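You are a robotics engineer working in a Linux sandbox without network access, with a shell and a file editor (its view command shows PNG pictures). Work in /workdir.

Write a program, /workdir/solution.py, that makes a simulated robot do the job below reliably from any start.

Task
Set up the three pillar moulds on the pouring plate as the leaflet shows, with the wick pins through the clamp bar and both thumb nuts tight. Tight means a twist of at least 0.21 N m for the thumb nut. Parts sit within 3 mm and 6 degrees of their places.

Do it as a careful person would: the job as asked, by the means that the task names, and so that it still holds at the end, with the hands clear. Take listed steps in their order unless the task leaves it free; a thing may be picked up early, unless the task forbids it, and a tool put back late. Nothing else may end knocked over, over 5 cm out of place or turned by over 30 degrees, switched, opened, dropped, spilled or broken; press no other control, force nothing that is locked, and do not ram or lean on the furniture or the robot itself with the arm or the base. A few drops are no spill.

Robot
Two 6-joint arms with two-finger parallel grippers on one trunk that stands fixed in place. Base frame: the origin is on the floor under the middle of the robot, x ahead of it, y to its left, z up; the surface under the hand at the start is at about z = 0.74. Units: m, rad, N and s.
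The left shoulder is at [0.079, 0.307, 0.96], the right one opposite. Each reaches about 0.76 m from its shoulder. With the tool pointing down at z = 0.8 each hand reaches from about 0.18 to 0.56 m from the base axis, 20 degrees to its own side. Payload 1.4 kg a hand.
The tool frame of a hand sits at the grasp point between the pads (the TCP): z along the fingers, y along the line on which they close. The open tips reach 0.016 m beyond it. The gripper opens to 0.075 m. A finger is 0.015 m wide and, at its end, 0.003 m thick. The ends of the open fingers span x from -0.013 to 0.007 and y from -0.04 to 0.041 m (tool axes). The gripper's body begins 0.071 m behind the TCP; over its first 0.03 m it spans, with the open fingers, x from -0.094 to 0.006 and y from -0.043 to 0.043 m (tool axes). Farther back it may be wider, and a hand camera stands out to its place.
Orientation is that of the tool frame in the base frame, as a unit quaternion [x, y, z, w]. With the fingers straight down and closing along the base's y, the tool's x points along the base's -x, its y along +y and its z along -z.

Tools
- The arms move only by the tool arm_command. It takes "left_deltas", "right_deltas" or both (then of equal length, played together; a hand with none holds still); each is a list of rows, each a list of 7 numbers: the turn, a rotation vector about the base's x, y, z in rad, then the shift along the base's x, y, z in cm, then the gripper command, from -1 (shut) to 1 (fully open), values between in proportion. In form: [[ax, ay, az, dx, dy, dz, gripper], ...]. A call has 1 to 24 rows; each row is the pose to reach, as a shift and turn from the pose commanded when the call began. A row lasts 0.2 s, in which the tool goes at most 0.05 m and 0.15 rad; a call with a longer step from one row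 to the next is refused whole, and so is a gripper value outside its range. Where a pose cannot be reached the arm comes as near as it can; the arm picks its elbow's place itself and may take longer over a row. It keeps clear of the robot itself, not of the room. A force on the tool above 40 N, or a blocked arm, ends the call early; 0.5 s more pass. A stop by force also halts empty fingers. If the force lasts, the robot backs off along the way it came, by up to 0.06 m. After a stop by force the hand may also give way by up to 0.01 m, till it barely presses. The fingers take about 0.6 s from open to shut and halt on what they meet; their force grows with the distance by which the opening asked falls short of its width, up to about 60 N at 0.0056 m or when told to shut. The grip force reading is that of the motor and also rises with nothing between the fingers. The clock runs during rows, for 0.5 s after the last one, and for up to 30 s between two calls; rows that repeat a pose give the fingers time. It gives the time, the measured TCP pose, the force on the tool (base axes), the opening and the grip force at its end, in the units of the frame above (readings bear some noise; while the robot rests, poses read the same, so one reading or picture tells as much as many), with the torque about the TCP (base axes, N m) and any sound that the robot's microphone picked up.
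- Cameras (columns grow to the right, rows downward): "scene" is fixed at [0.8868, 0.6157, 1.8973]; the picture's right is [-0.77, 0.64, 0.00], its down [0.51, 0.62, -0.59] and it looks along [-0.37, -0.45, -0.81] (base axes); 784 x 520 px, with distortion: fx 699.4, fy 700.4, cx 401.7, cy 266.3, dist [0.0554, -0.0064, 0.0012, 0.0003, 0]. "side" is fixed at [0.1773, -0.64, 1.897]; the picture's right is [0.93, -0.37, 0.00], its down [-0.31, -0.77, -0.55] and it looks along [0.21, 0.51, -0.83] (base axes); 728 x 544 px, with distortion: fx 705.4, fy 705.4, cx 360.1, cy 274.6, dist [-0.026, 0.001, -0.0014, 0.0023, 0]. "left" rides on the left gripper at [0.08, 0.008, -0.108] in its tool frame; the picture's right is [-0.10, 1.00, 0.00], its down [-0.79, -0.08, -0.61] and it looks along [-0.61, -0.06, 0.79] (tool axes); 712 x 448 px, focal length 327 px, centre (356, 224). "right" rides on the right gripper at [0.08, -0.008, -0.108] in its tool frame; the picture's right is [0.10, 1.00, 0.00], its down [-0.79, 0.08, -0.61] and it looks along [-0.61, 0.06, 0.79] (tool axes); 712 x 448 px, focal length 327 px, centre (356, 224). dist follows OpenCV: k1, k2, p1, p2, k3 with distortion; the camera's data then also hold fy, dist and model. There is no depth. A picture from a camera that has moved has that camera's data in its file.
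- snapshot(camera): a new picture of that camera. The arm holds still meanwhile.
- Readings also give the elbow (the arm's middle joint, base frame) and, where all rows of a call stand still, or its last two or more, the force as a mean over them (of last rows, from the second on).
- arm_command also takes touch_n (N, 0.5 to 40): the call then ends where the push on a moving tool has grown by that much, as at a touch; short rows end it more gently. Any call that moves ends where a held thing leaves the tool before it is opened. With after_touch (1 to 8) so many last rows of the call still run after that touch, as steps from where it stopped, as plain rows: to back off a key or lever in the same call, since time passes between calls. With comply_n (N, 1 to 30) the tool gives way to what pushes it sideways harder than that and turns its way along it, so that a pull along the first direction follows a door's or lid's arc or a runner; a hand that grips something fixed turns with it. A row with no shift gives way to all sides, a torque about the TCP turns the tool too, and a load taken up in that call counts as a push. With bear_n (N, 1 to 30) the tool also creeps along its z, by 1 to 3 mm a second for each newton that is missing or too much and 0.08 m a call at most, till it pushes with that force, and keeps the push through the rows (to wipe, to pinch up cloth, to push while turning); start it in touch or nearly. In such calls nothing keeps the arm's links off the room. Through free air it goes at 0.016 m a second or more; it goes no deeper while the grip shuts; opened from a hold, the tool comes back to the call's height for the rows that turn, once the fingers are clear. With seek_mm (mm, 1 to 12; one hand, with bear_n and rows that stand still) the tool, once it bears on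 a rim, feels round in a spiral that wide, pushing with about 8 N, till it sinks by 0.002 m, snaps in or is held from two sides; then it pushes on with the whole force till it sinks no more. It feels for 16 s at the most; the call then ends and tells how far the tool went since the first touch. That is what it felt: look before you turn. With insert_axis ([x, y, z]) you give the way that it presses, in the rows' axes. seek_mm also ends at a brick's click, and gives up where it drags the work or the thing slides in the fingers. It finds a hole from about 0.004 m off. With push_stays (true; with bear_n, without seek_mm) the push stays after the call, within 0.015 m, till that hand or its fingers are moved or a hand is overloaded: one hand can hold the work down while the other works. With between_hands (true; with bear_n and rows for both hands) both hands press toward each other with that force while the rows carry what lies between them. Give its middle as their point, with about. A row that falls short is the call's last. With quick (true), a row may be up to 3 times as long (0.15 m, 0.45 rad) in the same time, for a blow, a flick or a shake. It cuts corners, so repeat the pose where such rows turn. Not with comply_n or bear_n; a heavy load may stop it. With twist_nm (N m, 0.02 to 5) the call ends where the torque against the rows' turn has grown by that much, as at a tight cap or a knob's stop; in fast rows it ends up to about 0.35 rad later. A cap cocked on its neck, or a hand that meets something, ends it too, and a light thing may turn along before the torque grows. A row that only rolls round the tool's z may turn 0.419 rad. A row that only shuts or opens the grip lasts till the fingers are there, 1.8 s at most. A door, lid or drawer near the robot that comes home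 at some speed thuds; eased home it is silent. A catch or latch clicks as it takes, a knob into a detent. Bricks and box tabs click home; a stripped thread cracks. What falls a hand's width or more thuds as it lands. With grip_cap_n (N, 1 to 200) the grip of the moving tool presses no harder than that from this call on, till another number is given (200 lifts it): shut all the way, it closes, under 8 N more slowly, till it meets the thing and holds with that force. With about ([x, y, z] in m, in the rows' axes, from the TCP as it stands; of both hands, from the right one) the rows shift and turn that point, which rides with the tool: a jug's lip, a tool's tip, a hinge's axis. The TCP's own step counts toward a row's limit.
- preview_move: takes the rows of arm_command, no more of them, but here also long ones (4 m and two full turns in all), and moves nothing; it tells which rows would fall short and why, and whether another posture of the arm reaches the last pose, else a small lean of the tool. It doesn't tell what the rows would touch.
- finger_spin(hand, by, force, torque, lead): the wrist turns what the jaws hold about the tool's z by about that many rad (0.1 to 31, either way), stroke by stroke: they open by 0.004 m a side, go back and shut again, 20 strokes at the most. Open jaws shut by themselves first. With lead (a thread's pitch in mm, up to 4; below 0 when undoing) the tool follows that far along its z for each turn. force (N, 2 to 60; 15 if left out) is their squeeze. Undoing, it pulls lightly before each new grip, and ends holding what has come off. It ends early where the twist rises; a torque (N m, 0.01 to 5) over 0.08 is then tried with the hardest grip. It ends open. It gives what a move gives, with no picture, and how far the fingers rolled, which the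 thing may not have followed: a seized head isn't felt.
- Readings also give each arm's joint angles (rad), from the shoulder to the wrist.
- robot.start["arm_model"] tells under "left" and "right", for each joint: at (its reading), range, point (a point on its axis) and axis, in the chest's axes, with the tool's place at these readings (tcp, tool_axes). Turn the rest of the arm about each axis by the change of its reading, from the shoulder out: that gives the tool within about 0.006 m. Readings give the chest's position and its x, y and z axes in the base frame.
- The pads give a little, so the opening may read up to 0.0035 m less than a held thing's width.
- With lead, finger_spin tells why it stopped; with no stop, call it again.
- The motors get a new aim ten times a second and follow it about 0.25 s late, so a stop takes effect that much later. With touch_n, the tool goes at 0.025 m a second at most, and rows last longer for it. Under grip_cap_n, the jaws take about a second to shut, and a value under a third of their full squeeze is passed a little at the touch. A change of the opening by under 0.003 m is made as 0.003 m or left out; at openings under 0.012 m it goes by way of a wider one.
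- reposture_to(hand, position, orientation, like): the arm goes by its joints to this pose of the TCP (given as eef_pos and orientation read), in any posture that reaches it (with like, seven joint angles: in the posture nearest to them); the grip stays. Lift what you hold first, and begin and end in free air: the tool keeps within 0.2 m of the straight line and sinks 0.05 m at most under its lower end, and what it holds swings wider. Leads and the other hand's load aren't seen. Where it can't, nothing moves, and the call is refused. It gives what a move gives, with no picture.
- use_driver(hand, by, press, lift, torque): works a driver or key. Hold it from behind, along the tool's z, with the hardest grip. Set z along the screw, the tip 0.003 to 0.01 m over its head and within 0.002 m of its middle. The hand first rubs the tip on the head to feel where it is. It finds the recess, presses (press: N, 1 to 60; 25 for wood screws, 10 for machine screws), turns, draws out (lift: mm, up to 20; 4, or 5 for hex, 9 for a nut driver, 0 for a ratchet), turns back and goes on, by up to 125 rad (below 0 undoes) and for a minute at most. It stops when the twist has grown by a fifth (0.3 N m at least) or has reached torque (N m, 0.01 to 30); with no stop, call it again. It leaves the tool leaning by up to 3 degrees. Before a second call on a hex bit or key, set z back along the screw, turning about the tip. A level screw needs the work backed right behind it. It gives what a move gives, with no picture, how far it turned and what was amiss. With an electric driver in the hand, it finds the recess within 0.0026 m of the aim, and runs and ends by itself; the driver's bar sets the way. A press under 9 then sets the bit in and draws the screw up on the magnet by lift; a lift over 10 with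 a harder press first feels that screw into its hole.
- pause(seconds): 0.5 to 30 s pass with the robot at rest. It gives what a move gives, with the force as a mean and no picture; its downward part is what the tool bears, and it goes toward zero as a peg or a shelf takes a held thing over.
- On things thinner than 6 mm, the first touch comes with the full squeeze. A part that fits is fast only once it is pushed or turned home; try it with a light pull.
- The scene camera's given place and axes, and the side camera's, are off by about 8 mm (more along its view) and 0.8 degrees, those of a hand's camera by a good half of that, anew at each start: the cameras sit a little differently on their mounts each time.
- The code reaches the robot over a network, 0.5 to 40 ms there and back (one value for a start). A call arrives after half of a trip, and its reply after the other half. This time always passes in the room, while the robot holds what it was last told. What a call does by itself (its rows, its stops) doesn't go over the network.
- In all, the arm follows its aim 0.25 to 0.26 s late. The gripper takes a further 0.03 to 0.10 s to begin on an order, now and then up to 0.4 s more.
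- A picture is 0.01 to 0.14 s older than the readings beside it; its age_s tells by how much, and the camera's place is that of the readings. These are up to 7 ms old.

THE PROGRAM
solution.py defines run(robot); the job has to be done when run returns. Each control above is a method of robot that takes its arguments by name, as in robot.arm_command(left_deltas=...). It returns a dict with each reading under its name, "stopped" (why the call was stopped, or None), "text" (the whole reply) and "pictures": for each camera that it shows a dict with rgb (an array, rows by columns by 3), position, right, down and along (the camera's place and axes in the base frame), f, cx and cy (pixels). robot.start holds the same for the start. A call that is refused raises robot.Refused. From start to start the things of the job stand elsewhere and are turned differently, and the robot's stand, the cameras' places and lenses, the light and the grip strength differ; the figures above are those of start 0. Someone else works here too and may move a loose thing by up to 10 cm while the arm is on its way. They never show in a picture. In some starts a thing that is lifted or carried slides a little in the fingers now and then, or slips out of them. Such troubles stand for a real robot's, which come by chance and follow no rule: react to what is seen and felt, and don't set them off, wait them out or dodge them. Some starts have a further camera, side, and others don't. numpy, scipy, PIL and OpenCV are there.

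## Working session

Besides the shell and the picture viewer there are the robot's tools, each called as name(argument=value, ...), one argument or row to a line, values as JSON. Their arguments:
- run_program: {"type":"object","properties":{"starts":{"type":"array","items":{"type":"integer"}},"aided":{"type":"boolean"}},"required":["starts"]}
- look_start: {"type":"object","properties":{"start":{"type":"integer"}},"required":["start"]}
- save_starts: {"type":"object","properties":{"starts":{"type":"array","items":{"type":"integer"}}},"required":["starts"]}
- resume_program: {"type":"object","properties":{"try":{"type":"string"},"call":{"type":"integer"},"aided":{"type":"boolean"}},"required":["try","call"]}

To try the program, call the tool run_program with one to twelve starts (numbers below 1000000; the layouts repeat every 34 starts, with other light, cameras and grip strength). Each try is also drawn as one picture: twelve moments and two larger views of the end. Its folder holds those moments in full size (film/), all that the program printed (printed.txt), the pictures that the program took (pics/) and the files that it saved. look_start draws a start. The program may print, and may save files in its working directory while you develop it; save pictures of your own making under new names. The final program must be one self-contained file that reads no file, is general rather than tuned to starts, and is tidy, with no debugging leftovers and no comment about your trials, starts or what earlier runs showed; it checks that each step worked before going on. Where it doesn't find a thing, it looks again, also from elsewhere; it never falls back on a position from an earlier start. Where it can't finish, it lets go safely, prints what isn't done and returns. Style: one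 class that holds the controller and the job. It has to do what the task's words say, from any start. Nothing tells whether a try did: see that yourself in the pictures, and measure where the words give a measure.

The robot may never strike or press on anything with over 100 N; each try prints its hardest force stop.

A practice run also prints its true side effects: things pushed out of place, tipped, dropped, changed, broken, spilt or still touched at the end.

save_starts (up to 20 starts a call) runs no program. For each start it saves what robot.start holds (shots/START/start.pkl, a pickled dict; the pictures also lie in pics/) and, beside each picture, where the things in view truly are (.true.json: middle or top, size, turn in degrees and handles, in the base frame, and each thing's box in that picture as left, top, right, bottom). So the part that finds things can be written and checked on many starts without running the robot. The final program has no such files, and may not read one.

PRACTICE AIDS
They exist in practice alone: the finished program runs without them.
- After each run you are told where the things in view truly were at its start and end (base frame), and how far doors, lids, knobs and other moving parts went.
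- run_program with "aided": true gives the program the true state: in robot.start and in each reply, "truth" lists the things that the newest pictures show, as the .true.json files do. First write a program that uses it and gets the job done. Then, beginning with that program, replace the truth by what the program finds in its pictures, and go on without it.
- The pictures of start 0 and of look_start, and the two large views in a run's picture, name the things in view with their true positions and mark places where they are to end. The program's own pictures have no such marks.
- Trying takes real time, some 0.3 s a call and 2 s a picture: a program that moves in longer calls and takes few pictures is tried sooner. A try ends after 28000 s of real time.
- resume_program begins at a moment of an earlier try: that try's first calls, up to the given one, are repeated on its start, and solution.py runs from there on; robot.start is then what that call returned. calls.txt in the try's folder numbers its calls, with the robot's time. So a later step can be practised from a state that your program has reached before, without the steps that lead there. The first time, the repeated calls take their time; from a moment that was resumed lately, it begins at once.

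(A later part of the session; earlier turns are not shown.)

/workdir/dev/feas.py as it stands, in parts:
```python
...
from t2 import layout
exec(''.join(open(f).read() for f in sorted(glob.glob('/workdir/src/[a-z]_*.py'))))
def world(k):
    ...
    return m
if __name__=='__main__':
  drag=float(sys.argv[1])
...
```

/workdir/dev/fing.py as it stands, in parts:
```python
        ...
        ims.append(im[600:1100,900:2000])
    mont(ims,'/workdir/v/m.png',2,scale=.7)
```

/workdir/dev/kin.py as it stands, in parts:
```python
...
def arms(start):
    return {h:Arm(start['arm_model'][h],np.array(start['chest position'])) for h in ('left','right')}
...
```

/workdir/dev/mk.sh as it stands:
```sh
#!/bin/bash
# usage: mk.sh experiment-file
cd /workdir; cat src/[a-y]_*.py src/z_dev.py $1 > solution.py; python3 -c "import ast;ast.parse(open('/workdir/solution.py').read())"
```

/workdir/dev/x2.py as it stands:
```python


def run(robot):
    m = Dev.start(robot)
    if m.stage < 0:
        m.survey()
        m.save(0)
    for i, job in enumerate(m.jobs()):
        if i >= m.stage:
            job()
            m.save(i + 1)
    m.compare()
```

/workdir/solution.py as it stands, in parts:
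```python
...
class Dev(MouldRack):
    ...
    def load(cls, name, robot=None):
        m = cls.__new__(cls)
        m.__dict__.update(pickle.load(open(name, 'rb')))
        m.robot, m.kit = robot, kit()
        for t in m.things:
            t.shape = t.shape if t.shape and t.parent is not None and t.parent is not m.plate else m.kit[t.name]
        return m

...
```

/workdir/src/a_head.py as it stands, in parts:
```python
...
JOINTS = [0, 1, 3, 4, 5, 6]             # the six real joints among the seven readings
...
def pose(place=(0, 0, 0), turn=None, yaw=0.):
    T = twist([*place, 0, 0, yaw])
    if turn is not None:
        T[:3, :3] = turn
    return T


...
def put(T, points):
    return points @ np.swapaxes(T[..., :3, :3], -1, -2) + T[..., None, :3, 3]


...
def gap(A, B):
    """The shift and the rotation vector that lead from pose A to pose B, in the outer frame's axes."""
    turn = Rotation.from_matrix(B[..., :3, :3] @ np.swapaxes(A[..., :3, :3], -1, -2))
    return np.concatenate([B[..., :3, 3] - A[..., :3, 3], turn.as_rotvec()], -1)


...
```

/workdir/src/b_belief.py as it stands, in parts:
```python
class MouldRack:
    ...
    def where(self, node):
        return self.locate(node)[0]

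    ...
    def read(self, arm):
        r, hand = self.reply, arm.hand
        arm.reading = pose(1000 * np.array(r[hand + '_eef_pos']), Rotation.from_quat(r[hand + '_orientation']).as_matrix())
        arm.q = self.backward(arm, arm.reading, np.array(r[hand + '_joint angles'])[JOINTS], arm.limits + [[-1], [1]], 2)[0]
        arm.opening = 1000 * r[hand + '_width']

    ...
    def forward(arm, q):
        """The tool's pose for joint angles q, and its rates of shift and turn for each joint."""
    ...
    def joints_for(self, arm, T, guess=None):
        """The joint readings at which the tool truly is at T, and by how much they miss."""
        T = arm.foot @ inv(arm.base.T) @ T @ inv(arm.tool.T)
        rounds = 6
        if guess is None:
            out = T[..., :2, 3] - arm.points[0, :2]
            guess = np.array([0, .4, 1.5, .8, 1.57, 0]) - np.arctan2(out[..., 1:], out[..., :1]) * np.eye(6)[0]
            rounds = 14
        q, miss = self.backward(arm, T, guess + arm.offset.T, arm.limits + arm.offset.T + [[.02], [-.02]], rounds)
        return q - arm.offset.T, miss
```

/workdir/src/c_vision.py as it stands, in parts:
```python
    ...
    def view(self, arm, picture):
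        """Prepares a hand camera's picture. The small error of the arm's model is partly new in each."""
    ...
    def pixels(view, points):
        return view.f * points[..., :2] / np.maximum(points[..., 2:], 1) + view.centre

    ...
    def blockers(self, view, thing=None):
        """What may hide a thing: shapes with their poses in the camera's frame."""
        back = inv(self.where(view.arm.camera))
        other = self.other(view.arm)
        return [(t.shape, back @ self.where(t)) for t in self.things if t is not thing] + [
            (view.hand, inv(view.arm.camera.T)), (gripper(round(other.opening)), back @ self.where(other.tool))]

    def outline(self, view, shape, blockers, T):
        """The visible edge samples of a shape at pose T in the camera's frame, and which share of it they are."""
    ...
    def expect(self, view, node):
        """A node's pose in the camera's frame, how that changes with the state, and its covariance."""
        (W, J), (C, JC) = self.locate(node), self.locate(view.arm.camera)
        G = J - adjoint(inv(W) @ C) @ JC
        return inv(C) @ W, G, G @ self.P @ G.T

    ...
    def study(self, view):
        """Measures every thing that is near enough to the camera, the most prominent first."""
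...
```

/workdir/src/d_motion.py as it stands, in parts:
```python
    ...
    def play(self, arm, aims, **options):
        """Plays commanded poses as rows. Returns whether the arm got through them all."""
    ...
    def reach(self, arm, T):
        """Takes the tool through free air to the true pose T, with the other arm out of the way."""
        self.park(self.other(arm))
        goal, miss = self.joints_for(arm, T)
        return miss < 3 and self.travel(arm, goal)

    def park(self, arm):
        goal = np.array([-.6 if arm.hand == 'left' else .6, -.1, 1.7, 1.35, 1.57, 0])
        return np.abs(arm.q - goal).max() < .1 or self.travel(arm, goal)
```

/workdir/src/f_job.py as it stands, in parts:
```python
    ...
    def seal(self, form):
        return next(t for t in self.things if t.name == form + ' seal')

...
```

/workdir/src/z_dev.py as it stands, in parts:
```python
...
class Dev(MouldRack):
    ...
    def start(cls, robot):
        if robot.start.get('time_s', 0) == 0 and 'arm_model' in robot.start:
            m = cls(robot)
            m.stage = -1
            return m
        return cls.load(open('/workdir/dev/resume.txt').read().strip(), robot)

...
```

```bash
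cd /workdir
python3 - <<'E'
s=open('src/b_belief.py').read()
s=s.replace("guess = np.array([0, .4, 1.5, .8, 1.57, 0]) - np.arctan2(out[..., 1:], out[..., :1]) * np.eye(6)[0]","guess = [0, .4, 1.5, .8, 1.57, 0] + np.arctan2(out[..., 1:], out[..., :1]) * np.eye(6)[0] * arm.axes[0, 2]")
open('src/b_belief.py','w').write(s)
s=open('src/d_motion.py').read()
s=s.replace("goal = np.array([-.6 if arm.hand == 'left' else .6, -.1, 1.7, 1.35, 1.57, 0])","goal = np.array([-.7, -.1, 1.7, 1.35, 1.57, 0])")
open('src/d_motion.py','w').write(s)
E
dev/mk.sh dev/x2.py; echo /workdir/runs/014_start21/ck_173.pkl > dev/resume.txt; python3 -c "
exec(open('/workdir/solution.py').read())
m=Dev.load('/workdir/runs/014_start21/ck_173.pkl')
for a in m.arms.values(): print(a.axes)"
```

```text
[[ 0.    0.   -1.  ]
 [-0.48  0.88  0.  ]
 [-0.48  0.88  0.  ]
 [-0.48  0.88  0.  ]
 [ 0.88  0.48  0.  ]
 [ 0.   -0.01  1.  ]]
[[ 0.    0.    1.  ]
 [-0.29  0.96  0.  ]
 [-0.29  0.96  0.  ]
 [-0.29  0.96  0.  ]
 [-0.96 -0.29 -0.01]
 [ 0.    0.01 -1.  ]]
```

resume_program(
  try="014_start21",
  call=173,
)

```text
start 21: the program crashed; ended at 335 s after 43 calls; force stops 0; side effects: none; picture: runs/015_start21/film.png
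truly, at the start (base frame, m): pouring plate middle [0.455, 0.129, 0.822], turned -89.0 degrees; hexagon seal middle [0.391, 0.358, 0.761], turned -89.0 degrees; wick pin middle [0.49, 0.45, 0.805], turned -89.0 degrees; hexagon mould tube middle [0.3, -0.104, 0.793], turned -89.0 degrees; round seal middle [0.291, 0.356, 0.761], turned -89.0 degrees; wick pin middle [0.39, 0.448, 0.805], turned -89.0 degrees; round mould tube middle [0.5, -0.1, 0.793], turned -89.0 degrees; square seal middle [0.491, 0.36, 0.761], turned -89.0 degrees; wick pin middle [0.29, 0.446, 0.805], turned -89.0 degrees; square mould tube middle [0.4, -0.102, 0.793], turned -89.0 degrees; clamp bar middle [0.305, 0.126, 0.757], turned -89.0 degrees; nylon collar middle [0.301, -0.194, 0.755], turned -89.0 degrees; nylon collar middle [0.366, -0.193, 0.755], turned -89.0 degrees; thumb nut middle [0.436, -0.191, 0.758], turned -89.0 degrees; thumb nut middle [0.506, -0.19, 0.758], turned -89.0 degrees; lavender pane middle [0.553, 0.62, 0.807], turned -90.0 degrees
truly, at the end (base frame, m): pouring plate middle [0.455, 0.129, 0.822], turned -89.0 degrees; hexagon seal middle [0.454, 0.207, 0.773], turned -149.0 degrees; wick pin middle [0.454, 0.207, 0.829], turned -154.0 degrees; hexagon mould tube middle [0.454, 0.207, 0.818], turned -89.0 degrees; round seal middle [0.455, 0.13, 0.774], turned -178.0 degrees; wick pin middle [0.456, 0.128, 0.83], turned -142.0 degrees; round mould tube middle [0.5, -0.1, 0.793], turned -89.0 degrees; square seal middle [0.456, 0.051, 0.774], turned -89.0 degrees; wick pin middle [0.458, 0.051, 0.83], turned -146.0 degrees; square mould tube middle [0.4, -0.102, 0.793], turned -89.0 degrees; clamp bar middle [0.305, 0.126, 0.757], turned -89.0 degrees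; nylon collar middle [0.301, -0.194, 0.755], turned -89.0 degrees; nylon collar middle [0.366, -0.193, 0.755], turned -89.0 degrees; thumb nut middle [0.436, -0.191, 0.758], turned -89.0 degrees; thumb nut middle [0.506, -0.19, 0.758], turned -89.0 degrees; pillar mould work board middle [0.395, 0.128, 0.745], turned -89.0 degrees
hexagon tube plan 0.7617894771760656 left 10.0
  look 176 left t=291.6 al=True [ 0.4 -0.5 -0.5] [0.  0.1 0.1] ppl0.64 cba0.74 stu0.67 sse0.68 wpi0.70 htu0.70 cco0.72 tnu0.67 0.2
  look 178 left t=293.4 al=True [-1.8 -0.4  0.2] [ 0.   0.1 -0.2] ppl0.66 cba0.73 stu0.65 sse0.67 htu0.68 cco0.67 tnu0.65 0.3
  settle True 8 [[-0.7, 0.3, -0.6]] sag [ 0. -5.  4. -1.  3.  1.] fr [2. 8. 3. 5. 2. 3.]
  jaws 0 45.6 36.4 301.8
  look 190 left t=308.2 al=True [-0.   1.2 -0.4] [-0.2 -0.1 -0.1] ppl0.67 cba0.70 rse0.69 hse0.65 sse0.66 wpi0.68 wpi0.69 wpi0.69 htu0.72 0.3
  look 192 left t=310.7 al=True [ 0.3 -0.3 -0.1] [0.  0.  0.1] ppl0.65 rse0.71 hse0.72 stu0.67 sse0.70 wpi0.70 wpi0.69 htu0.73 0.3
  look 194 left t=312.0 al=True [ 0.2  1.1 -0.1] [-0.1 -0.   0.1] ppl0.65 rse0.69 hse0.71 stu0.67 sse0.69 wpi0.70 wpi0.68 htu0.73 0.3
  settle True 1 [[-0.3, -0.1, -0.0], [-0.3, -0.2, -0.1]] sag [ 3. -8. -4. -1.  2.  1.] fr [2. 8. 2. 3. 2. 4.]
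  lowered [0.61 0.09 3.47] [-0.17  0.04  0.12] [0.0, -0.8, -1.2] 45.6
  press lag [ 3. 34. 11. -7.  1. -1.] tau [ 0.06  2.91  1.84  0.05  0.02 -0.  ]
  inserted [ 0.04 -0.27 -2.61] [ 0.03 -0.14  0.03] [0.6, 0.0, 7.3] 45.6
  look 198 left t=316.2 al=True [ 0.2 -0.1  0.5] [-0.  -0.   0.1] ppl0.65 rse0.68 rtu0.69 sse0.68 wpi0.68 wpi0.67 wpi0.53 htu0.73 0.4
  seen at [ 0.44 -0.17 -2.04] [ 0.02 -0.17  0.13]
  jaws 52 51.6 0.0 318.3
  look 202 left t=320.2 al=True [-0.8 -1.  -0.7] [-0.   0.1 -0.1] ppl0.66 cba0.69 rse0.70 sse0.68 wpi0.64 wpi0.68 wpi0.66 htu0.69 0.3
  released at [-1.86 -2.21 -0.02] [-0.24  0.33  0.13]
CHECKPOINT stage 7 call 202 t=320.2 cpu=3
round tube plan 1.3117853476007304 left 29.999999999999996
  look 204 left t=324.8 al=True [0.7 0.9 1.7] [ 0.3  0.  -0.1] stu0.74 rtu0.71 cco0.71 tnu0.55 tnu0.69 0.2
  look 206 left t=326.6 al=True [ 0.5  0.2 -0.3] [-0.   0.   0.1] stu0.73 rtu0.70 tnu0.56 tnu0.69 0.2
  settle False 10 [[-2.7, 1.3, 0.8]] sag [ 3. -1.  1. -8.  3.  1.] fr [1. 5. 2. 7. 3. 3.]
Traceback (most recent call last):
  File "solution.py", line 1124, in run
    job()
    ~~~^^
  File "solution.py", line 986, in mount
    raise RuntimeError(name)
RuntimeError: round tube
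```

```bash
cd /workdir; cat > dev/lk.py <<'E'
import sys,glob
exec(''.join(open(f).read() for f in sorted(glob.glob('/workdir/src/[a-z]_*.py'))))
def draw(m,view,things=None,scale=2):
    im=cv2.resize(np.clip(view.image,0,255).astype('uint8'),None,fx=scale,fy=scale,interpolation=cv2.INTER_CUBIC)
    for t in things or m.things:
        T=m.expect(view,t)[0]; e=m.outline(view,t.shape,m.blockers(view,t),T)
        for u,v in m.pixels(view,put(T,e.points)): cv2.circle(im,(int((u+.5)*scale),int((v+.5)*scale)),1,(255,0,0) if t.score is None or t.score<.5 else (0,255,0),-1)
    return im
def replay(f):
    m=Dev.load(f); a=m.arms[m.hand]; v=m.view(a,m.picture); return m,a,v
if __name__=='__main__':
    out=[]
    for f in sys.argv[1:]:
        m,a,v=replay(f); m.study(v); print([(t.name,round(t.score,2)) for t in m.things if t.score is not None])
        out.append(draw(m,v)[::-1,::-1])
    cv2.imwrite('/workdir/v/m.png',np.vstack(out)[...,::-1])
E
python3 dev/lk.py runs/015_start21/lk_202.pkl
```

```text
[('plate', np.float64(0.66)), ('clamp bar', np.float64(0.69)), ('round seal', np.float64(0.7)), ('square seal', np.float64(0.68)), ('wick pin', np.float64(0.64)), ('wick pin', np.float64(0.68)), ('wick pin', np.float64(0.66)), ('hexagon tube', np.float64(0.69))]
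```

View /workdir/v/m.png

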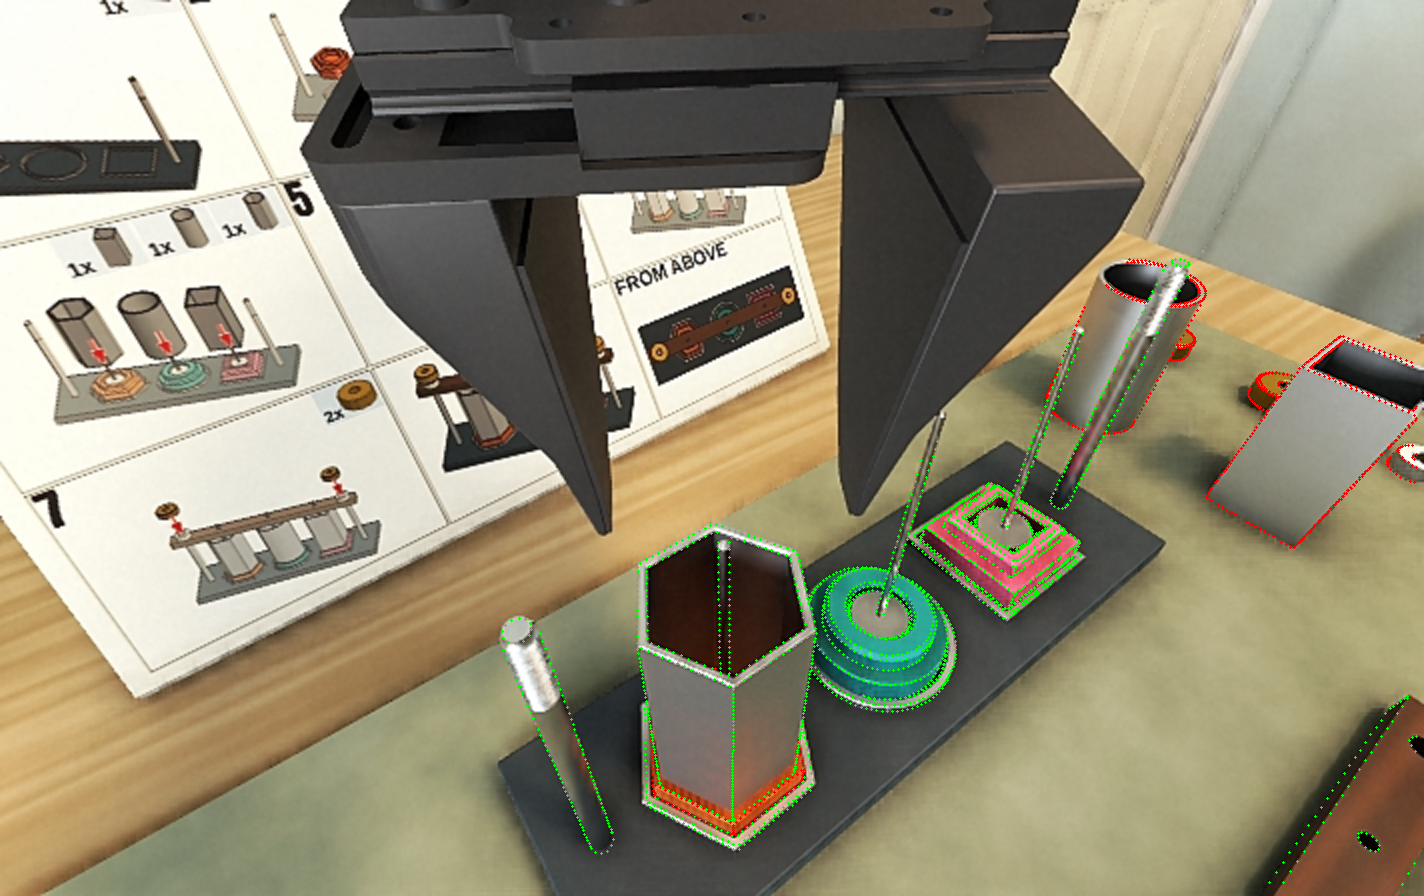

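```bash
cd /workdir; cat > dev/x4.py <<'E'


def run(robot):
    m = Dev.start(robot)
    thing = next(t for t in m.things if t.name == 'round tube')
    plan = m.plan(thing, m.where(m.seal('round')) @ pose([0, 0, 12]), 118)
    arm = plan.arm
    arm.grip = 75
    m.reach(arm, m.where(thing) @ plan.turn @ plan.link @ pose([0, 0, -50]))
    q0 = arm.q.copy(); T0 = arm.reading
    log = []
    def go(dq, rows=1):
        aim = m.forward(arm, q0 + dq / 1000)[0]
        m.play(arm, [aim] * rows)
        print(dq.round(1), (1000 * (arm.q - q0)).round(1), (1000 * (np.array(m.reply['left_joint angles'])[JOINTS] - q0)).round(), gap(aim, arm.reading)[:3].round(1))
    print(q0)
    for j, amp in ((0, 1), (1, 2), (2, 2), (3, 2)):
        print('joint', j)
        for k in list(range(0, 9)) + list(range(7, -9, -2)) + [-4, 0]:
            go(amp * k * np.eye(6)[j])
    print('radial')
    for k in list(range(0, 13)) + list(range(10, -7, -2)):
        go(k * np.array([0, 3, -5.5, 2.5, 0, 0]))
    print('radial, 3 rows')
    for k in list(range(-4, 9)):
        go(k * np.array([0, 3, -5.5, 2.5, 0, 0]), 3)
E
dev/mk.sh dev/x4.py; echo /workdir/runs/015_start21/ck_202.pkl > dev/resume.txt
```

```text
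(no output)
```

resume_program(
  try="015_start21",
  call=202,
)

```text
start 21: the program ran to its end; ended at 414 s after 112 calls; force stops 0; side effects: none; picture: runs/016_start21/film.png
truly, at the start (base frame, m): pouring plate middle [0.455, 0.129, 0.822], turned -89.0 degrees; hexagon seal middle [0.391, 0.358, 0.761], turned -89.0 degrees; wick pin middle [0.49, 0.45, 0.805], turned -89.0 degrees; hexagon mould tube middle [0.3, -0.104, 0.793], turned -89.0 degrees; round seal middle [0.291, 0.356, 0.761], turned -89.0 degrees; wick pin middle [0.39, 0.448, 0.805], turned -89.0 degrees; round mould tube middle [0.5, -0.1, 0.793], turned -89.0 degrees; square seal middle [0.491, 0.36, 0.761], turned -89.0 degrees; wick pin middle [0.29, 0.446, 0.805], turned -89.0 degrees; square mould tube middle [0.4, -0.102, 0.793], turned -89.0 degrees; clamp bar middle [0.305, 0.126, 0.757], turned -89.0 degrees; nylon collar middle [0.301, -0.194, 0.755], turned -89.0 degrees; nylon collar middle [0.366, -0.193, 0.755], turned -89.0 degrees; thumb nut middle [0.436, -0.191, 0.758], turned -89.0 degrees; thumb nut middle [0.506, -0.19, 0.758], turned -89.0 degrees; lavender pane middle [0.553, 0.62, 0.807], turned -90.0 degrees
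truly, at the end (base frame, m): pouring plate middle [0.455, 0.129, 0.822], turned -89.0 degrees; hexagon seal middle [0.454, 0.207, 0.773], turned -149.0 degrees; wick pin middle [0.454, 0.207, 0.829], turned -154.0 degrees; hexagon mould tube middle [0.454, 0.207, 0.818], turned -89.0 degrees; round seal middle [0.455, 0.13, 0.774], turned -178.0 degrees; wick pin middle [0.456, 0.128, 0.83], turned -142.0 degrees; round mould tube middle [0.5, -0.1, 0.793], turned -89.0 degrees; square seal middle [0.456, 0.051, 0.774], turned -89.0 degrees; wick pin middle [0.458, 0.051, 0.83], turned -146.0 degrees; square mould tube middle [0.4, -0.102, 0.793], turned -89.0 degrees; clamp bar middle [0.305, 0.126, 0.757], turned -89.0 degrees; nylon collar middle [0.301, -0.194, 0.755], turned -89.0 degrees; nylon collar middle [0.366, -0.193, 0.755], turned -89.0 degrees; thumb nut middle [0.436, -0.191, 0.758], turned -89.0 degrees; thumb nut middle [0.506, -0.19, 0.758], turned -89.0 degrees; pillar mould work board middle [0.395, 0.128, 0.745], turned -89.0 degrees
30. -55.  25.   0.   0.] [  0.3  37.3 -82.   42.9   0.8   0.1] [  1.  37. -80.  40.   1.   1.] [ 1.1 -1.   3.5]
[  0.  24. -44.  20.   0.   0.] [ -0.1  35.1 -64.8  36.3  -0.2   0.6] [  1.  35. -64.  35.   1.   1.] [ 0.  -0.1 -0.5]
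[  0.  18. -33.  15.   0.   0.] [ -0.3  27.2 -44.1  25.9   0.8   0.1] [  1.  30. -48.  30.   1.   1.] [-0.4  0.7 -2.2]
[  0.  12. -22.  10.   0.   0.] [ -0.8  22.1 -31.8  23.   -1.2  -1.2] [  1.  24. -36.  26.  -1.   1.] [-1.   1.3 -3.3]
[  0.   6. -11.   5.   0.   0.] [ -2.7  15.9 -22.6  17.9  -0.4   0.6] [ -1.  19. -28.  21.  -1.   1.] [ 0.1  1.8 -2.6]
[ 0.  0. -0.  0.  0.  0.] [ -0.2  14.2 -18.8  17.8  -0.4   1.2] [  1.  17. -24.  21.   1.   1.] [-0.7  0.6 -2.9]
[-0. -6. 11. -5. -0. -0.] [-0.2  5.8  0.8  6.5 -0.4  1.2] [ 1.  9. -5. 11. -1.  1.] [-1.   0.9 -3.9]
[ -0. -12.  22. -10.  -0.  -0.] [ 0.   3.8  2.5  6.8 -0.3  1.4] [ 1.  5. -1. 11.  1.  1.] [-0.6  0.3 -3.5]
[ -0. -18.  33. -15.  -0.  -0.] [-0.3  2.   5.4  7.5 -1.2  1.3] [1. 3. 4. 9. 1. 1.] [-0.3  0.2 -3.5]
radial, 3 rows
[ -0. -12.  22. -10.  -0.  -0.] [-0.2  0.8 10.   4.1 -1.1  1.4] [1. 3. 7. 7. 1. 1.] [-1.3  0.9 -4.1]
[-0.  -9.  16.5 -7.5 -0.  -0. ] [ 0.2  1.2  9.3  4.4 -0.9  1.7] [1. 3. 6. 7. 1. 1.] [-1.7  1.1 -4.1]
[-0. -6. 11. -5. -0. -0.] [-0.7  3.5  3.8  7.6 -1.4  0.9] [1. 3. 4. 7. 1. 1.] [-1.5  1.5 -3.7]
[-0.  -3.   5.5 -2.5 -0.  -0. ] [-0.8  2.3 -8.9  8.9 -0.9  0.1] [  1.   3. -12.  12.  -1.   1.] [ 0.5 -0.   1. ]
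[ 0.  0. -0.  0.  0.  0.] [ -0.4   5.2 -14.2  13.8   0.3   0.1] [  1.   5. -12.  12.   1.   1.] [0.  0.4 0.8]
[ 0.   3.  -5.5  2.5  0.   0. ] [  0.2   4.5 -16.   14.5   1.4   0.6] [  1.   5. -17.  14.   1.   1.] [-0.3  0.3  1.7]
[  0.   6. -11.   5.   0.   0.] [  0.1   5.  -16.9  14.9   1.3   0.5] [  1.   5. -17.  14.   1.   1.] [-0.5  0.6  1.7]
[  0.    9.  -16.5   7.5   0.    0. ] [ -0.8  10.  -28.8  18.7   0.1   1.2] [  1.  10. -29.  18.   1.   1.] [0.4 0.1 2.7]
[  0.  12. -22.  10.   0.   0.] [ -0.7  11.8 -33.1  21.1   0.1   1.2] [  1.  10. -31.  19.   1.   1.] [0.3 0.2 2.9]
[  0.   15.  -27.5  12.5   0.    0. ] [ -0.7  12.8 -32.5  19.6   0.1   1.2] [  1.  12. -33.  19.   1.   1.] [0.1 0.4 2.3]
[  0.  18. -33.  15.   0.   0.] [ -0.   18.7 -45.8  25.4   0.7  -0.2] [  1.  19. -47.  25.   1.   1.] [ 0.5 -0.3  3.1]
[  0.   21.  -38.5  17.5   0.    0. ] [ -0.   18.7 -45.8  25.4   0.7  -0.2] [  1.  19. -47.  25.   1.   1.] [0.2 0.  3.1]
[  0.  24. -44.  20.   0.   0.] [ -0.8  23.3 -55.7  30.4   0.8   1. ] [ -1.  23. -55.  30.   1.   1.] [0.6 0.1 3.4]
```

```bash
cd /workdir; head -96 runs/016_start21/printed.txt | sed 's/  */ /g' | cut -c1-170
```

```text
[0.72 0.97 0.88 0.8 1.56 0.03]
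joint 0
[0. 0. 0. 0. 0. 0.] [-2.1 -2.2 7. -2.7 -1.1 0.8] [-1. -2. 6. -2. -1. -1.] [ 0. 1.3 -0.9]
[1. 0. 0. 0. 0. 0.] [-1.3 -2.9 9.5 -4.3 -1.2 -0.3] [-1. -2. 7. -3. -1. -1.] [-0. 1.5 -1.2]
[2. 0. 0. 0. 0. 0.] [-1.3 -2.9 9.5 -4.3 -1.2 -0.3] [-1. -2. 7. -3. -1. -1.] [ 0.4 1.9 -1.2]
[3. 0. 0. 0. 0. 0.] [-0.8 -3. 9.3 -4.1 -0.9 0.1] [ 1. -2. 6. -2. -1. 1.] [ 0.5 2.2 -1.1]
[4. 0. 0. 0. 0. 0.] [ 1.3 -1.7 6.1 -2.5 -0.6 -0.5] [ 2. -2. 6. -2. -1. 1.] [ 0.4 1.6 -0.9]
[5. 0. 0. 0. 0. 0.] [ 1.6 -1.7 6.9 -3.3 -0.4 -0.3] [ 2. -0. 6. -2. -1. 1.] [ 0.7 1.9 -1.1]
[6. 0. 0. 0. 0. 0.] [ 2.3 1.4 -4.7 7.4 -1.7 -3.1] [ 2. -2. 0. 2. -1. -3.] [0.8 1.9 0.2]
[7. 0. 0. 0. 0. 0.] [ 4.1 0.1 -1.5 4.4 1.7 -2.1] [ 4. -0. 0. 2. -1. -3.] [0.8 1.9 0.1]
[8. 0. 0. 0. 0. 0.] [ 4.1 -3. 5.1 -0.2 -0.3 -2.3] [ 4. -2. 0. 2. -1. -3.] [0.8 2.3 0. ]
[7. 0. 0. 0. 0. 0.] [ 3.2 -2.5 2.5 1.8 -0.7 -3.1] [ 4. -2. 2. 2. -3. -4.] [0.8 2.1 0.4]
[5. 0. 0. 0. 0. 0.] [ 3.3 -2.9 4.8 -0.1 -0.7 -3. ] [ 4. -2. 2. 2. -1. -3.] [-0. 1.3 0. ]
[3. 0. 0. 0. 0. 0.] [ 2. -1.7 2.3 1.3 -1.3 -4.2] [ 2. -2. 2. 2. -1. -3.] [-0.2 0.9 0.1]
[1. 0. 0. 0. 0. 0.] [ 1.3 3.3 -14.8 11.4 -0.5 -3.2] [ 2. 5. -17. 12. -1. -3.] [ 0.4 -0.5 2.2]
[-1. -0. -0. -0. -0. -0.] [-0.4 -0.5 -8.5 6.2 -1.9 -2.6] [ 1. 3. -15. 11. -1. -3.] [ 0.1 -0.8 2.6]
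[-3. -0. -0. -0. -0. -0.] [ -1.2 4.6 -18.2 13.8 -1. -2.9] [ -1. 3. -15. 12. -1. -4.] [-0.1 -1.3 2.4]
[-5. -0. -0. -0. -0. -0.] [-2.3 -0.7 9.5 -4.1 -0.1 0.3] [-1. -0. 9. -3. -1. -1.] [-2. -0.3 -2.4]
[-7. -0. -0. -0. -0. -0.] [-4.1 -3.7 14. -7.6 0.2 0.4] [-5. -0. 9. -3. -1. 1.] [-2. -0.4 -2. ]
[-4. -0. -0. -0. -0. -0.] [-2.5 -3.1 13. -7.2 1. 1.8] [-3. -0. 9. -3. -1. 1.] [-1.4 0.2 -2. ]
[0. 0. 0. 0. 0. 0.] [ 0. 0.4 -3.2 5.6 1.7 2.2] [ 1. 2. -7. 9. -1. 1.] [-0.3 0.5 0.4]
joint 1
[0. 0. 0. 0. 0. 0.] [ 0. 0.4 -3.2 5.6 1.7 2.2] [ 1. 2. -7. 9. -1. 1.] [-0.3 0.5 0.4]
[0. 2. 0. 0. 0. 0.] [-0.1 -1.4 -1.2 3.7 -2.6 0.5] [ 1. 2. -7. 7. -1. 1.] [-0.5 -0.1 2. ]
[0. 4. 0. 0. 0. 0.] [-0.9 2.1 -4.3 5.1 1.3 1.4] [-1. 2. -3. 4. -1. 1.] [0.5 0.5 2.1]
[0. 6. 0. 0. 0. 0.] [-0.4 -1.1 10.6 -4.9 0.8 2. ] [-1. -0. 9. -3. -1. 1.] [-0.4 0.7 0.8]
[0. 8. 0. 0. 0. 0.] [-2.1 2.2 12.5 -6. -1.2 1.5] [-1. 2. 13. -7. -1. 1.] [-0.2 1.4 -0.4]
[ 0. 10. 0. 0. 0. 0.] [-1.4 -0.9 15.1 -9.5 0.4 1.1] [-1. 2. 11. -7. -1. 1.] [0.2 0.9 1.7]
[ 0. 12. 0. 0. 0. 0.] [-0.6 10.5 -8.5 7.6 0.8 0.5] [ -1. 10. -10. 9. 1. 1.] [0.7 0. 3. ]
[ 0. 14. 0. 0. 0. 0.] [-0.4 9.8 -2.9 2.6 0.9 0.7] [-1. 10. -3. 2. -1. 1.] [ 0.6 -0.1 3. ]
[ 0. 16. 0. 0. 0. 0.] [-0.9 8.3 9.3 -4.4 -0.7 0.6] [ 1. 9. 7. -3. 1. 1.] [-0.1 0.6 1.5]
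[ 0. 14. 0. 0. 0. 0.] [ 1.4 8.4 0.7 -0. 1.6 1.6] [ 2. 10. -3. 2. 1. 1.] [-0.1 -0.7 2.8]
[ 0. 10. 0. 0. 0. 0.] [ -1.4 15.3 -15.5 11.6 -0.2 0. ] [ -1. 16. -15. 11. -1. 1.] [0.9 0.2 1.3]
[0. 6. 0. 0. 0. 0.] [ -1.5 15.6 -19.3 15.1 -0.3 -0.1] [ -1. 14. -14. 11. -1. 1.] [ 0.7 0.4 -0. ]
[0. 2. 0. 0. 0. 0.] [ -4.1 15. -23. 13.7 -3.4 -0.7] [ -3. 14. -19. 11. -3. 1.] [ 2. 0.6 -0.6]
[-0. -2. -0. -0. -0. -0.] [ -3.1 10.5 -14.2 9.6 -3.4 -1.6] [ -3. 14. -19. 12. -3. 1.] [ 0.9 0.9 -2.9]
[-0. -6. -0. -0. -0. -0.] [ -1.9 11.8 -16.2 12.8 -1.7 -0.8] [ -1. 10. -14. 11. -1. 1.] [-0. 1.1 -5.4]
[ -0. -10. -0. -0. -0. -0.] [-1.7 -4.1 -5.7 1.8 0.7 0.2] [-1. -4. -7. 4. 1. 1.] [ 1. 0.5 -1.4]
[ -0. -14. -0. -0. -0. -0.] [-3.3 -3.3 -7.8 6.5 -1. 0.9] [ -3. -0. -12. 11. -1. 1.] [ 0.7 1.6 -3.7]
[-0. -8. -0. -0. -0. -0.] [-2.2 -7.1 5. -2.4 -1. 0. ] [-1. -7. 4. -3. -1. 1.] [ 0.2 1.3 -2. ]
[0. 0. 0. 0. 0. 0.] [-1.8 -4.7 7.5 -6.6 1. -0.1] [-1. -4. 6. -5. -1. 1.] [0.9 0.8 0.6]
joint 2
[0. 0. 0. 0. 0. 0.] [-1.7 -5.2 7.7 -6.2 1.1 0. ] [-1. -4. 6. -5. -1. 1.] [0.8 0.8 0.8]
[0. 0. 2. 0. 0. 0.] [-1.8 0.2 -3.2 3.3 -0.2 0.9] [ -1. 3. -10. 9. 1. 1.] [1. 0.4 1.4]
[0. 0. 4. 0. 0. 0.] [-0.9 1.3 -0.5 3.9 0.6 1.5] [1. 2. 0. 4. 1. 1.] [0.4 0.4 0.5]
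[0. 0. 6. 0. 0. 0.] [-1.2 0.5 2.4 1.7 0.4 1.3] [-1. 2. -1. 4. 1. 1.] [0.8 0.2 0.8]
[0. 0. 8. 0. 0. 0.] [ -3.5 3.7 -10. 12.8 -1.3 -0.5] [ -3. 5. -14. 16. -3. -1.] [2. 0.6 2.9]
[ 0. 0. 10. 0. 0. 0.] [-0.8 3.9 -0.2 7.7 0. 0.5] [ 1. 5. -3. 11. 1. 1.] [0.5 0.1 0.7]
[ 0. 0. 12. 0. 0. 0.] [1.4 4. 3.8 4.3 2.9 2. ] [2. 3. 4. 4. 1. 1.] [ 0.2 -0.7 0.2]
[ 0. 0. 14. 0. 0. 0.] [-3.3 5.9 2.7 7.4 -0.1 0.6] [-3. 5. 6. 5. -1. 1.] [ 1.6 1. -0. ]
[ 0. 0. 16. 0. 0. 0.] [-0.1 3.6 15.9 2.8 0.5 1.7] [ 1. 7. 11. 5. 1. 1.] [-0.7 0.7 -2.1]
[ 0. 0. 14. 0. 0. 0.] [-3.6 5.5 -2.3 12.7 -0.3 0.4] [-3. 5. -1. 12. -1. 1.] [1.7 1.1 1.4]
[ 0. 0. 10. 0. 0. 0.] [ -0. 8.3 -12.7 19.3 -1.1 1.5] [ 1. 9. -14. 21. 1. 1.] [ 0. -0.3 1.5]
[0. 0. 6. 0. 0. 0.] [-0.1 5.6 -9.8 15.5 0.4 1.2] [ 1. 9. -15. 19. -1. 1.] [-0.2 0.2 1. ]
[0. 0. 2. 0. 0. 0.] [ -3.1 4.9 -10.6 9.7 -2.2 0.1] [ -3. 5. -12. 11. -1. 1.] [1.2 0.8 0.8]
[-0. -0. -2. -0. -0. -0.] [ -1.2 8.7 -21.2 17.1 0.4 1.3] [ -1. 9. -22. 18. -1. 1.] [0.3 0.6 0.2]
[-0. -0. -6. -0. -0. -0.] [ -1.6 7.6 -12.3 6.9 -0.9 1.2] [-1. 5. -8. 4. -1. 1.] [-0.1 1.1 -2.6]
[ -0. -0. -10. -0. -0. -0.] [ -1.3 8.1 -27.2 14.6 -0.6 0.8] [ -1. 7. -22. 11. -1. 1.] [0.4 0.5 0.1]
[ -0. -0. -14. -0. -0. -0.] [ 0.3 9.9 -39.4 18.6 -0.1 -0.3] [ 1. 9. -35. 16. 1. 1.] [ 0.5 -0.7 1.5]
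[-0. -0. -8. -0. -0. -0.] [ -0.2 4.2 -10.1 3.9 1.1 1.5] [ -1. 5. -10. 4. -1. 1.] [-0.4 0.7 -1.9]
[0. 0. 0. 0. 0. 0.] [ 1.5 0.1 11. -4.3 0.1 0.2] [ 1. 2. 7. -3. -1. 1.] [-1.8 0.5 -3.3]
joint 3
[0. 0. 0. 0. 0. 0.] [-0.8 0.4 9.3 -3.3 -0.1 1.8] [-1. 2. 7. -3. -1. 1.] [-0.9 1.3 -3. ]
[0. 0. 0. 2. 0. 0.] [ -1.3 5.1 -11.4 12.7 -0.3 1.4] [ -1. 5. -10. 12. -1. 1.] [0.2 0.6 0.1]
[0. 0. 0. 4. 0. 0.] [-0.4 2.1 -6.4 9.2 0.4 0.2] [ 1. 3. -8. 11. 1. 1.] [0.3 0.1 0.6]
[0. 0. 0. 6. 0. 0.] [-1.1 1.1 5.5 2.8 1. 1.9] [-1. 2. 2. 5. -1. 1.] [-0.1 1. -2.2]
[0. 0. 0. 8. 0. 0.] [-1.7 1.3 4.1 7.8 -1.1 -0.1] [-1. 3. 0. 11. -1. 1.] [-0.3 1.3 -2. ]
[ 0. 0. 0. 10. 0. 0.] [-1.5 1.7 3.3 8.1 -1. 0. ] [-1. 3. 0. 11. -1. 1.] [ 0. 0.9 -1.9]
[ 0. 0. 0. 12. 0. 0.] [ 0.5 5.8 -7. 16.9 1. 1.5] [ 1. 5. -5. 16. 1. 1.] [-0.1 -0.1 -1.2]
[ 0. 0. 0. 14. 0. 0.] [-0.7 -0. 6.6 9.1 0.4 0.5] [ 1. 2. 4. 11. 1. 1.] [-0.1 0.6 -1.8]
[ 0. 0. 0. 16. 0. 0.] [-2. 2.8 1.2 18.3 -0.3 -0. ] [-1. 3. 0. 19. -1. 1.] [-0.1 1.5 -2. ]
[ 0. 0. 0. 14. 0. 0.] [ -0.7 5.1 -14.6 27. -0.3 0.6] [ -1. 3. -12. 25. -1. 1.] [0.2 0.2 1. ]
[ 0. 0. 0. 10. 0. 0.] [ -1. 4. -16. 25.2 -0.8 0.5] [ -1. 7. -21. 28. -1. 1.] [0.2 0.4 1.9]
[0. 0. 0. 6. 0. 0.] [ -0.9 6.2 -19.8 26.7 -0.7 0.6] [ -1. 7. -21. 28. -1. 1.] [-0.3 0.7 1.5]
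[0. 0. 0. 2. 0. 0.] [ 0.5 6.9 -8.1 12.1 0.5 1. ] [ 1. 5. -5. 9. -1. 1.] [-1. 0.5 -1.9]
[-0. -0. -0. -2. -0. -0.] [ -0.8 7.3 -19.2 14.7 1.3 1.5] [ -1. 7. -19. 14. -1. 1.] [0.5 0.4 1. ]
[-0. -0. -0. -6. -0. -0.] [ 0.3 7.1 -22.9 11.9 2. 1.8] [ 1. 9. -24. 12. 1. 1.] [ 0.6 -0.4 2.2]
[ -0. -0. -0. -10. -0. -0.] [ -1.4 8. -24.1 12.3 1.2 0.2] [ -1. 10. -28. 14. -1. 1.] [0.6 0.8 1.8]
[ -0. -0. -0. -14. -0. -0.] [-2.2 7.6 -9.6 -5.2 -1.6 2.1] [ -1. 7. -10. -5. -1. 1.] [ 0.3 0.9 -1.7]
[-0. -0. -0. -8. -0. -0.] [-0.8 7.9 -9.2 -4.9 0.4 1.1] [ 1. 9. -10. -5. -1. 1.] [ 0.9 -0.2 -1.5]
[0. 0. 0. 0. 0. 0.] [-3.7 9.5 -9.6 8.8 -2. 0.1] [-3. 9. -8. 7. -1. 1.] [ 0.7 1.7 -2.7]
radial
[ 0. 0. -0. 0. 0. 0.] [ -0.6 8.8 -10.5 10.1 -1.1 0.4] [ 1. 9. -8. 9. -1. 1.] [-0.4 0.5 -2.1]
[ 0. 3. -5.5 2.5 0. 0. ] [-0.2 7.4 -8.2 7.4 -0.2 0.6] [ 1. 9. -10. 9. 1. 1.] [-0.7 0.6 -1.9]
[ 0. 6. -11. 5. 0. 0.] [ -0.8 7.5 -15.2 10.5 1.3 1.5] [ -1. 9. -19. 12. -1. 1.] [0.1 0.7 0.1]
[ 0. 9. -16.5 7.5 0. 0. ] [ -0.3 12. -30.4 18.7 0.5 2.2] [ 1. 12. -29. 18. 1. 1.] [ 0.4 -0.2 2.1]
[ 0. 12. -22. 10. 0. 0.] [ -0.3 12. -30.4 18.7 0.5 2.2] [ 1. 12. -29. 18. -1. 1.] [0.1 0.1 2.1]
[ 0. 15. -27.5 12.5 0. 0. ] [ -0.2 10.9 -28.5 15.6 1.1 1.5] [ 1. 12. -31. 18. -1. 1.] [0.1 0.2 2.3]
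[ 0. 18. -33. 15. 0. 0.] [ -2.1 14.7 -34.7 18.1 0.2 -0.2] [ -1. 16. -38. 21. -1. 1.] [0.8 0.9 2.2]
[ 0. 21. -38.5 17.5 0. 0. ] [ 0.1 19.2 -44. 23. 0.8 -0.1] [ 1. 19. -41. 21. 1. 1.] [ 0.2 -0.1 2.4]
[ 0. 24. -44. 20. 0. 0.] [ -0.2 24.2 -55.4 29.2 1.1 1.5] [ -1. 23. -54. 28. -1. 1.] [ 0.5 -0.2 2.9]
[ 0. 27. -49.5 22.5 0. 0. ] [ 0.9 30. -66.1 36. 0.4 0.8] [ 2. 30. -64. 35. 1. 1.] [ 0. -0.7 2.7]
[ 0. 30. -55. 25. 0. 0.] [ -0.5 29.7 -69.2 37.5 0.9 1.2] [ 1. 28. -66. 35. 1. 1.] [0.6 0. 3.9]
[ 0. 33. -60.5 27.5 0. 0. ] [ -0.6 34.2 -76.9 40.7 0.9 1.2] [ 1. 33. -75. 39. -1. 1.] [ 0.8 -0.1 3.7]
[ 0. 36. -66. 30. 0. 0.] [ -0.5 38.2 -83.2 43.1 0.9 1.2] [ 1. 38. -82. 42. 1. 1.] [ 0.8 -0.2 3.5]
[ 0. 30. -55. 25. 0. 0.] [ 0.3 37.3 -82. 42.9 0.8 0.1] [ 1. 37. -80. 40. 1. 1.] [ 1.1 -1. 3.5]
```

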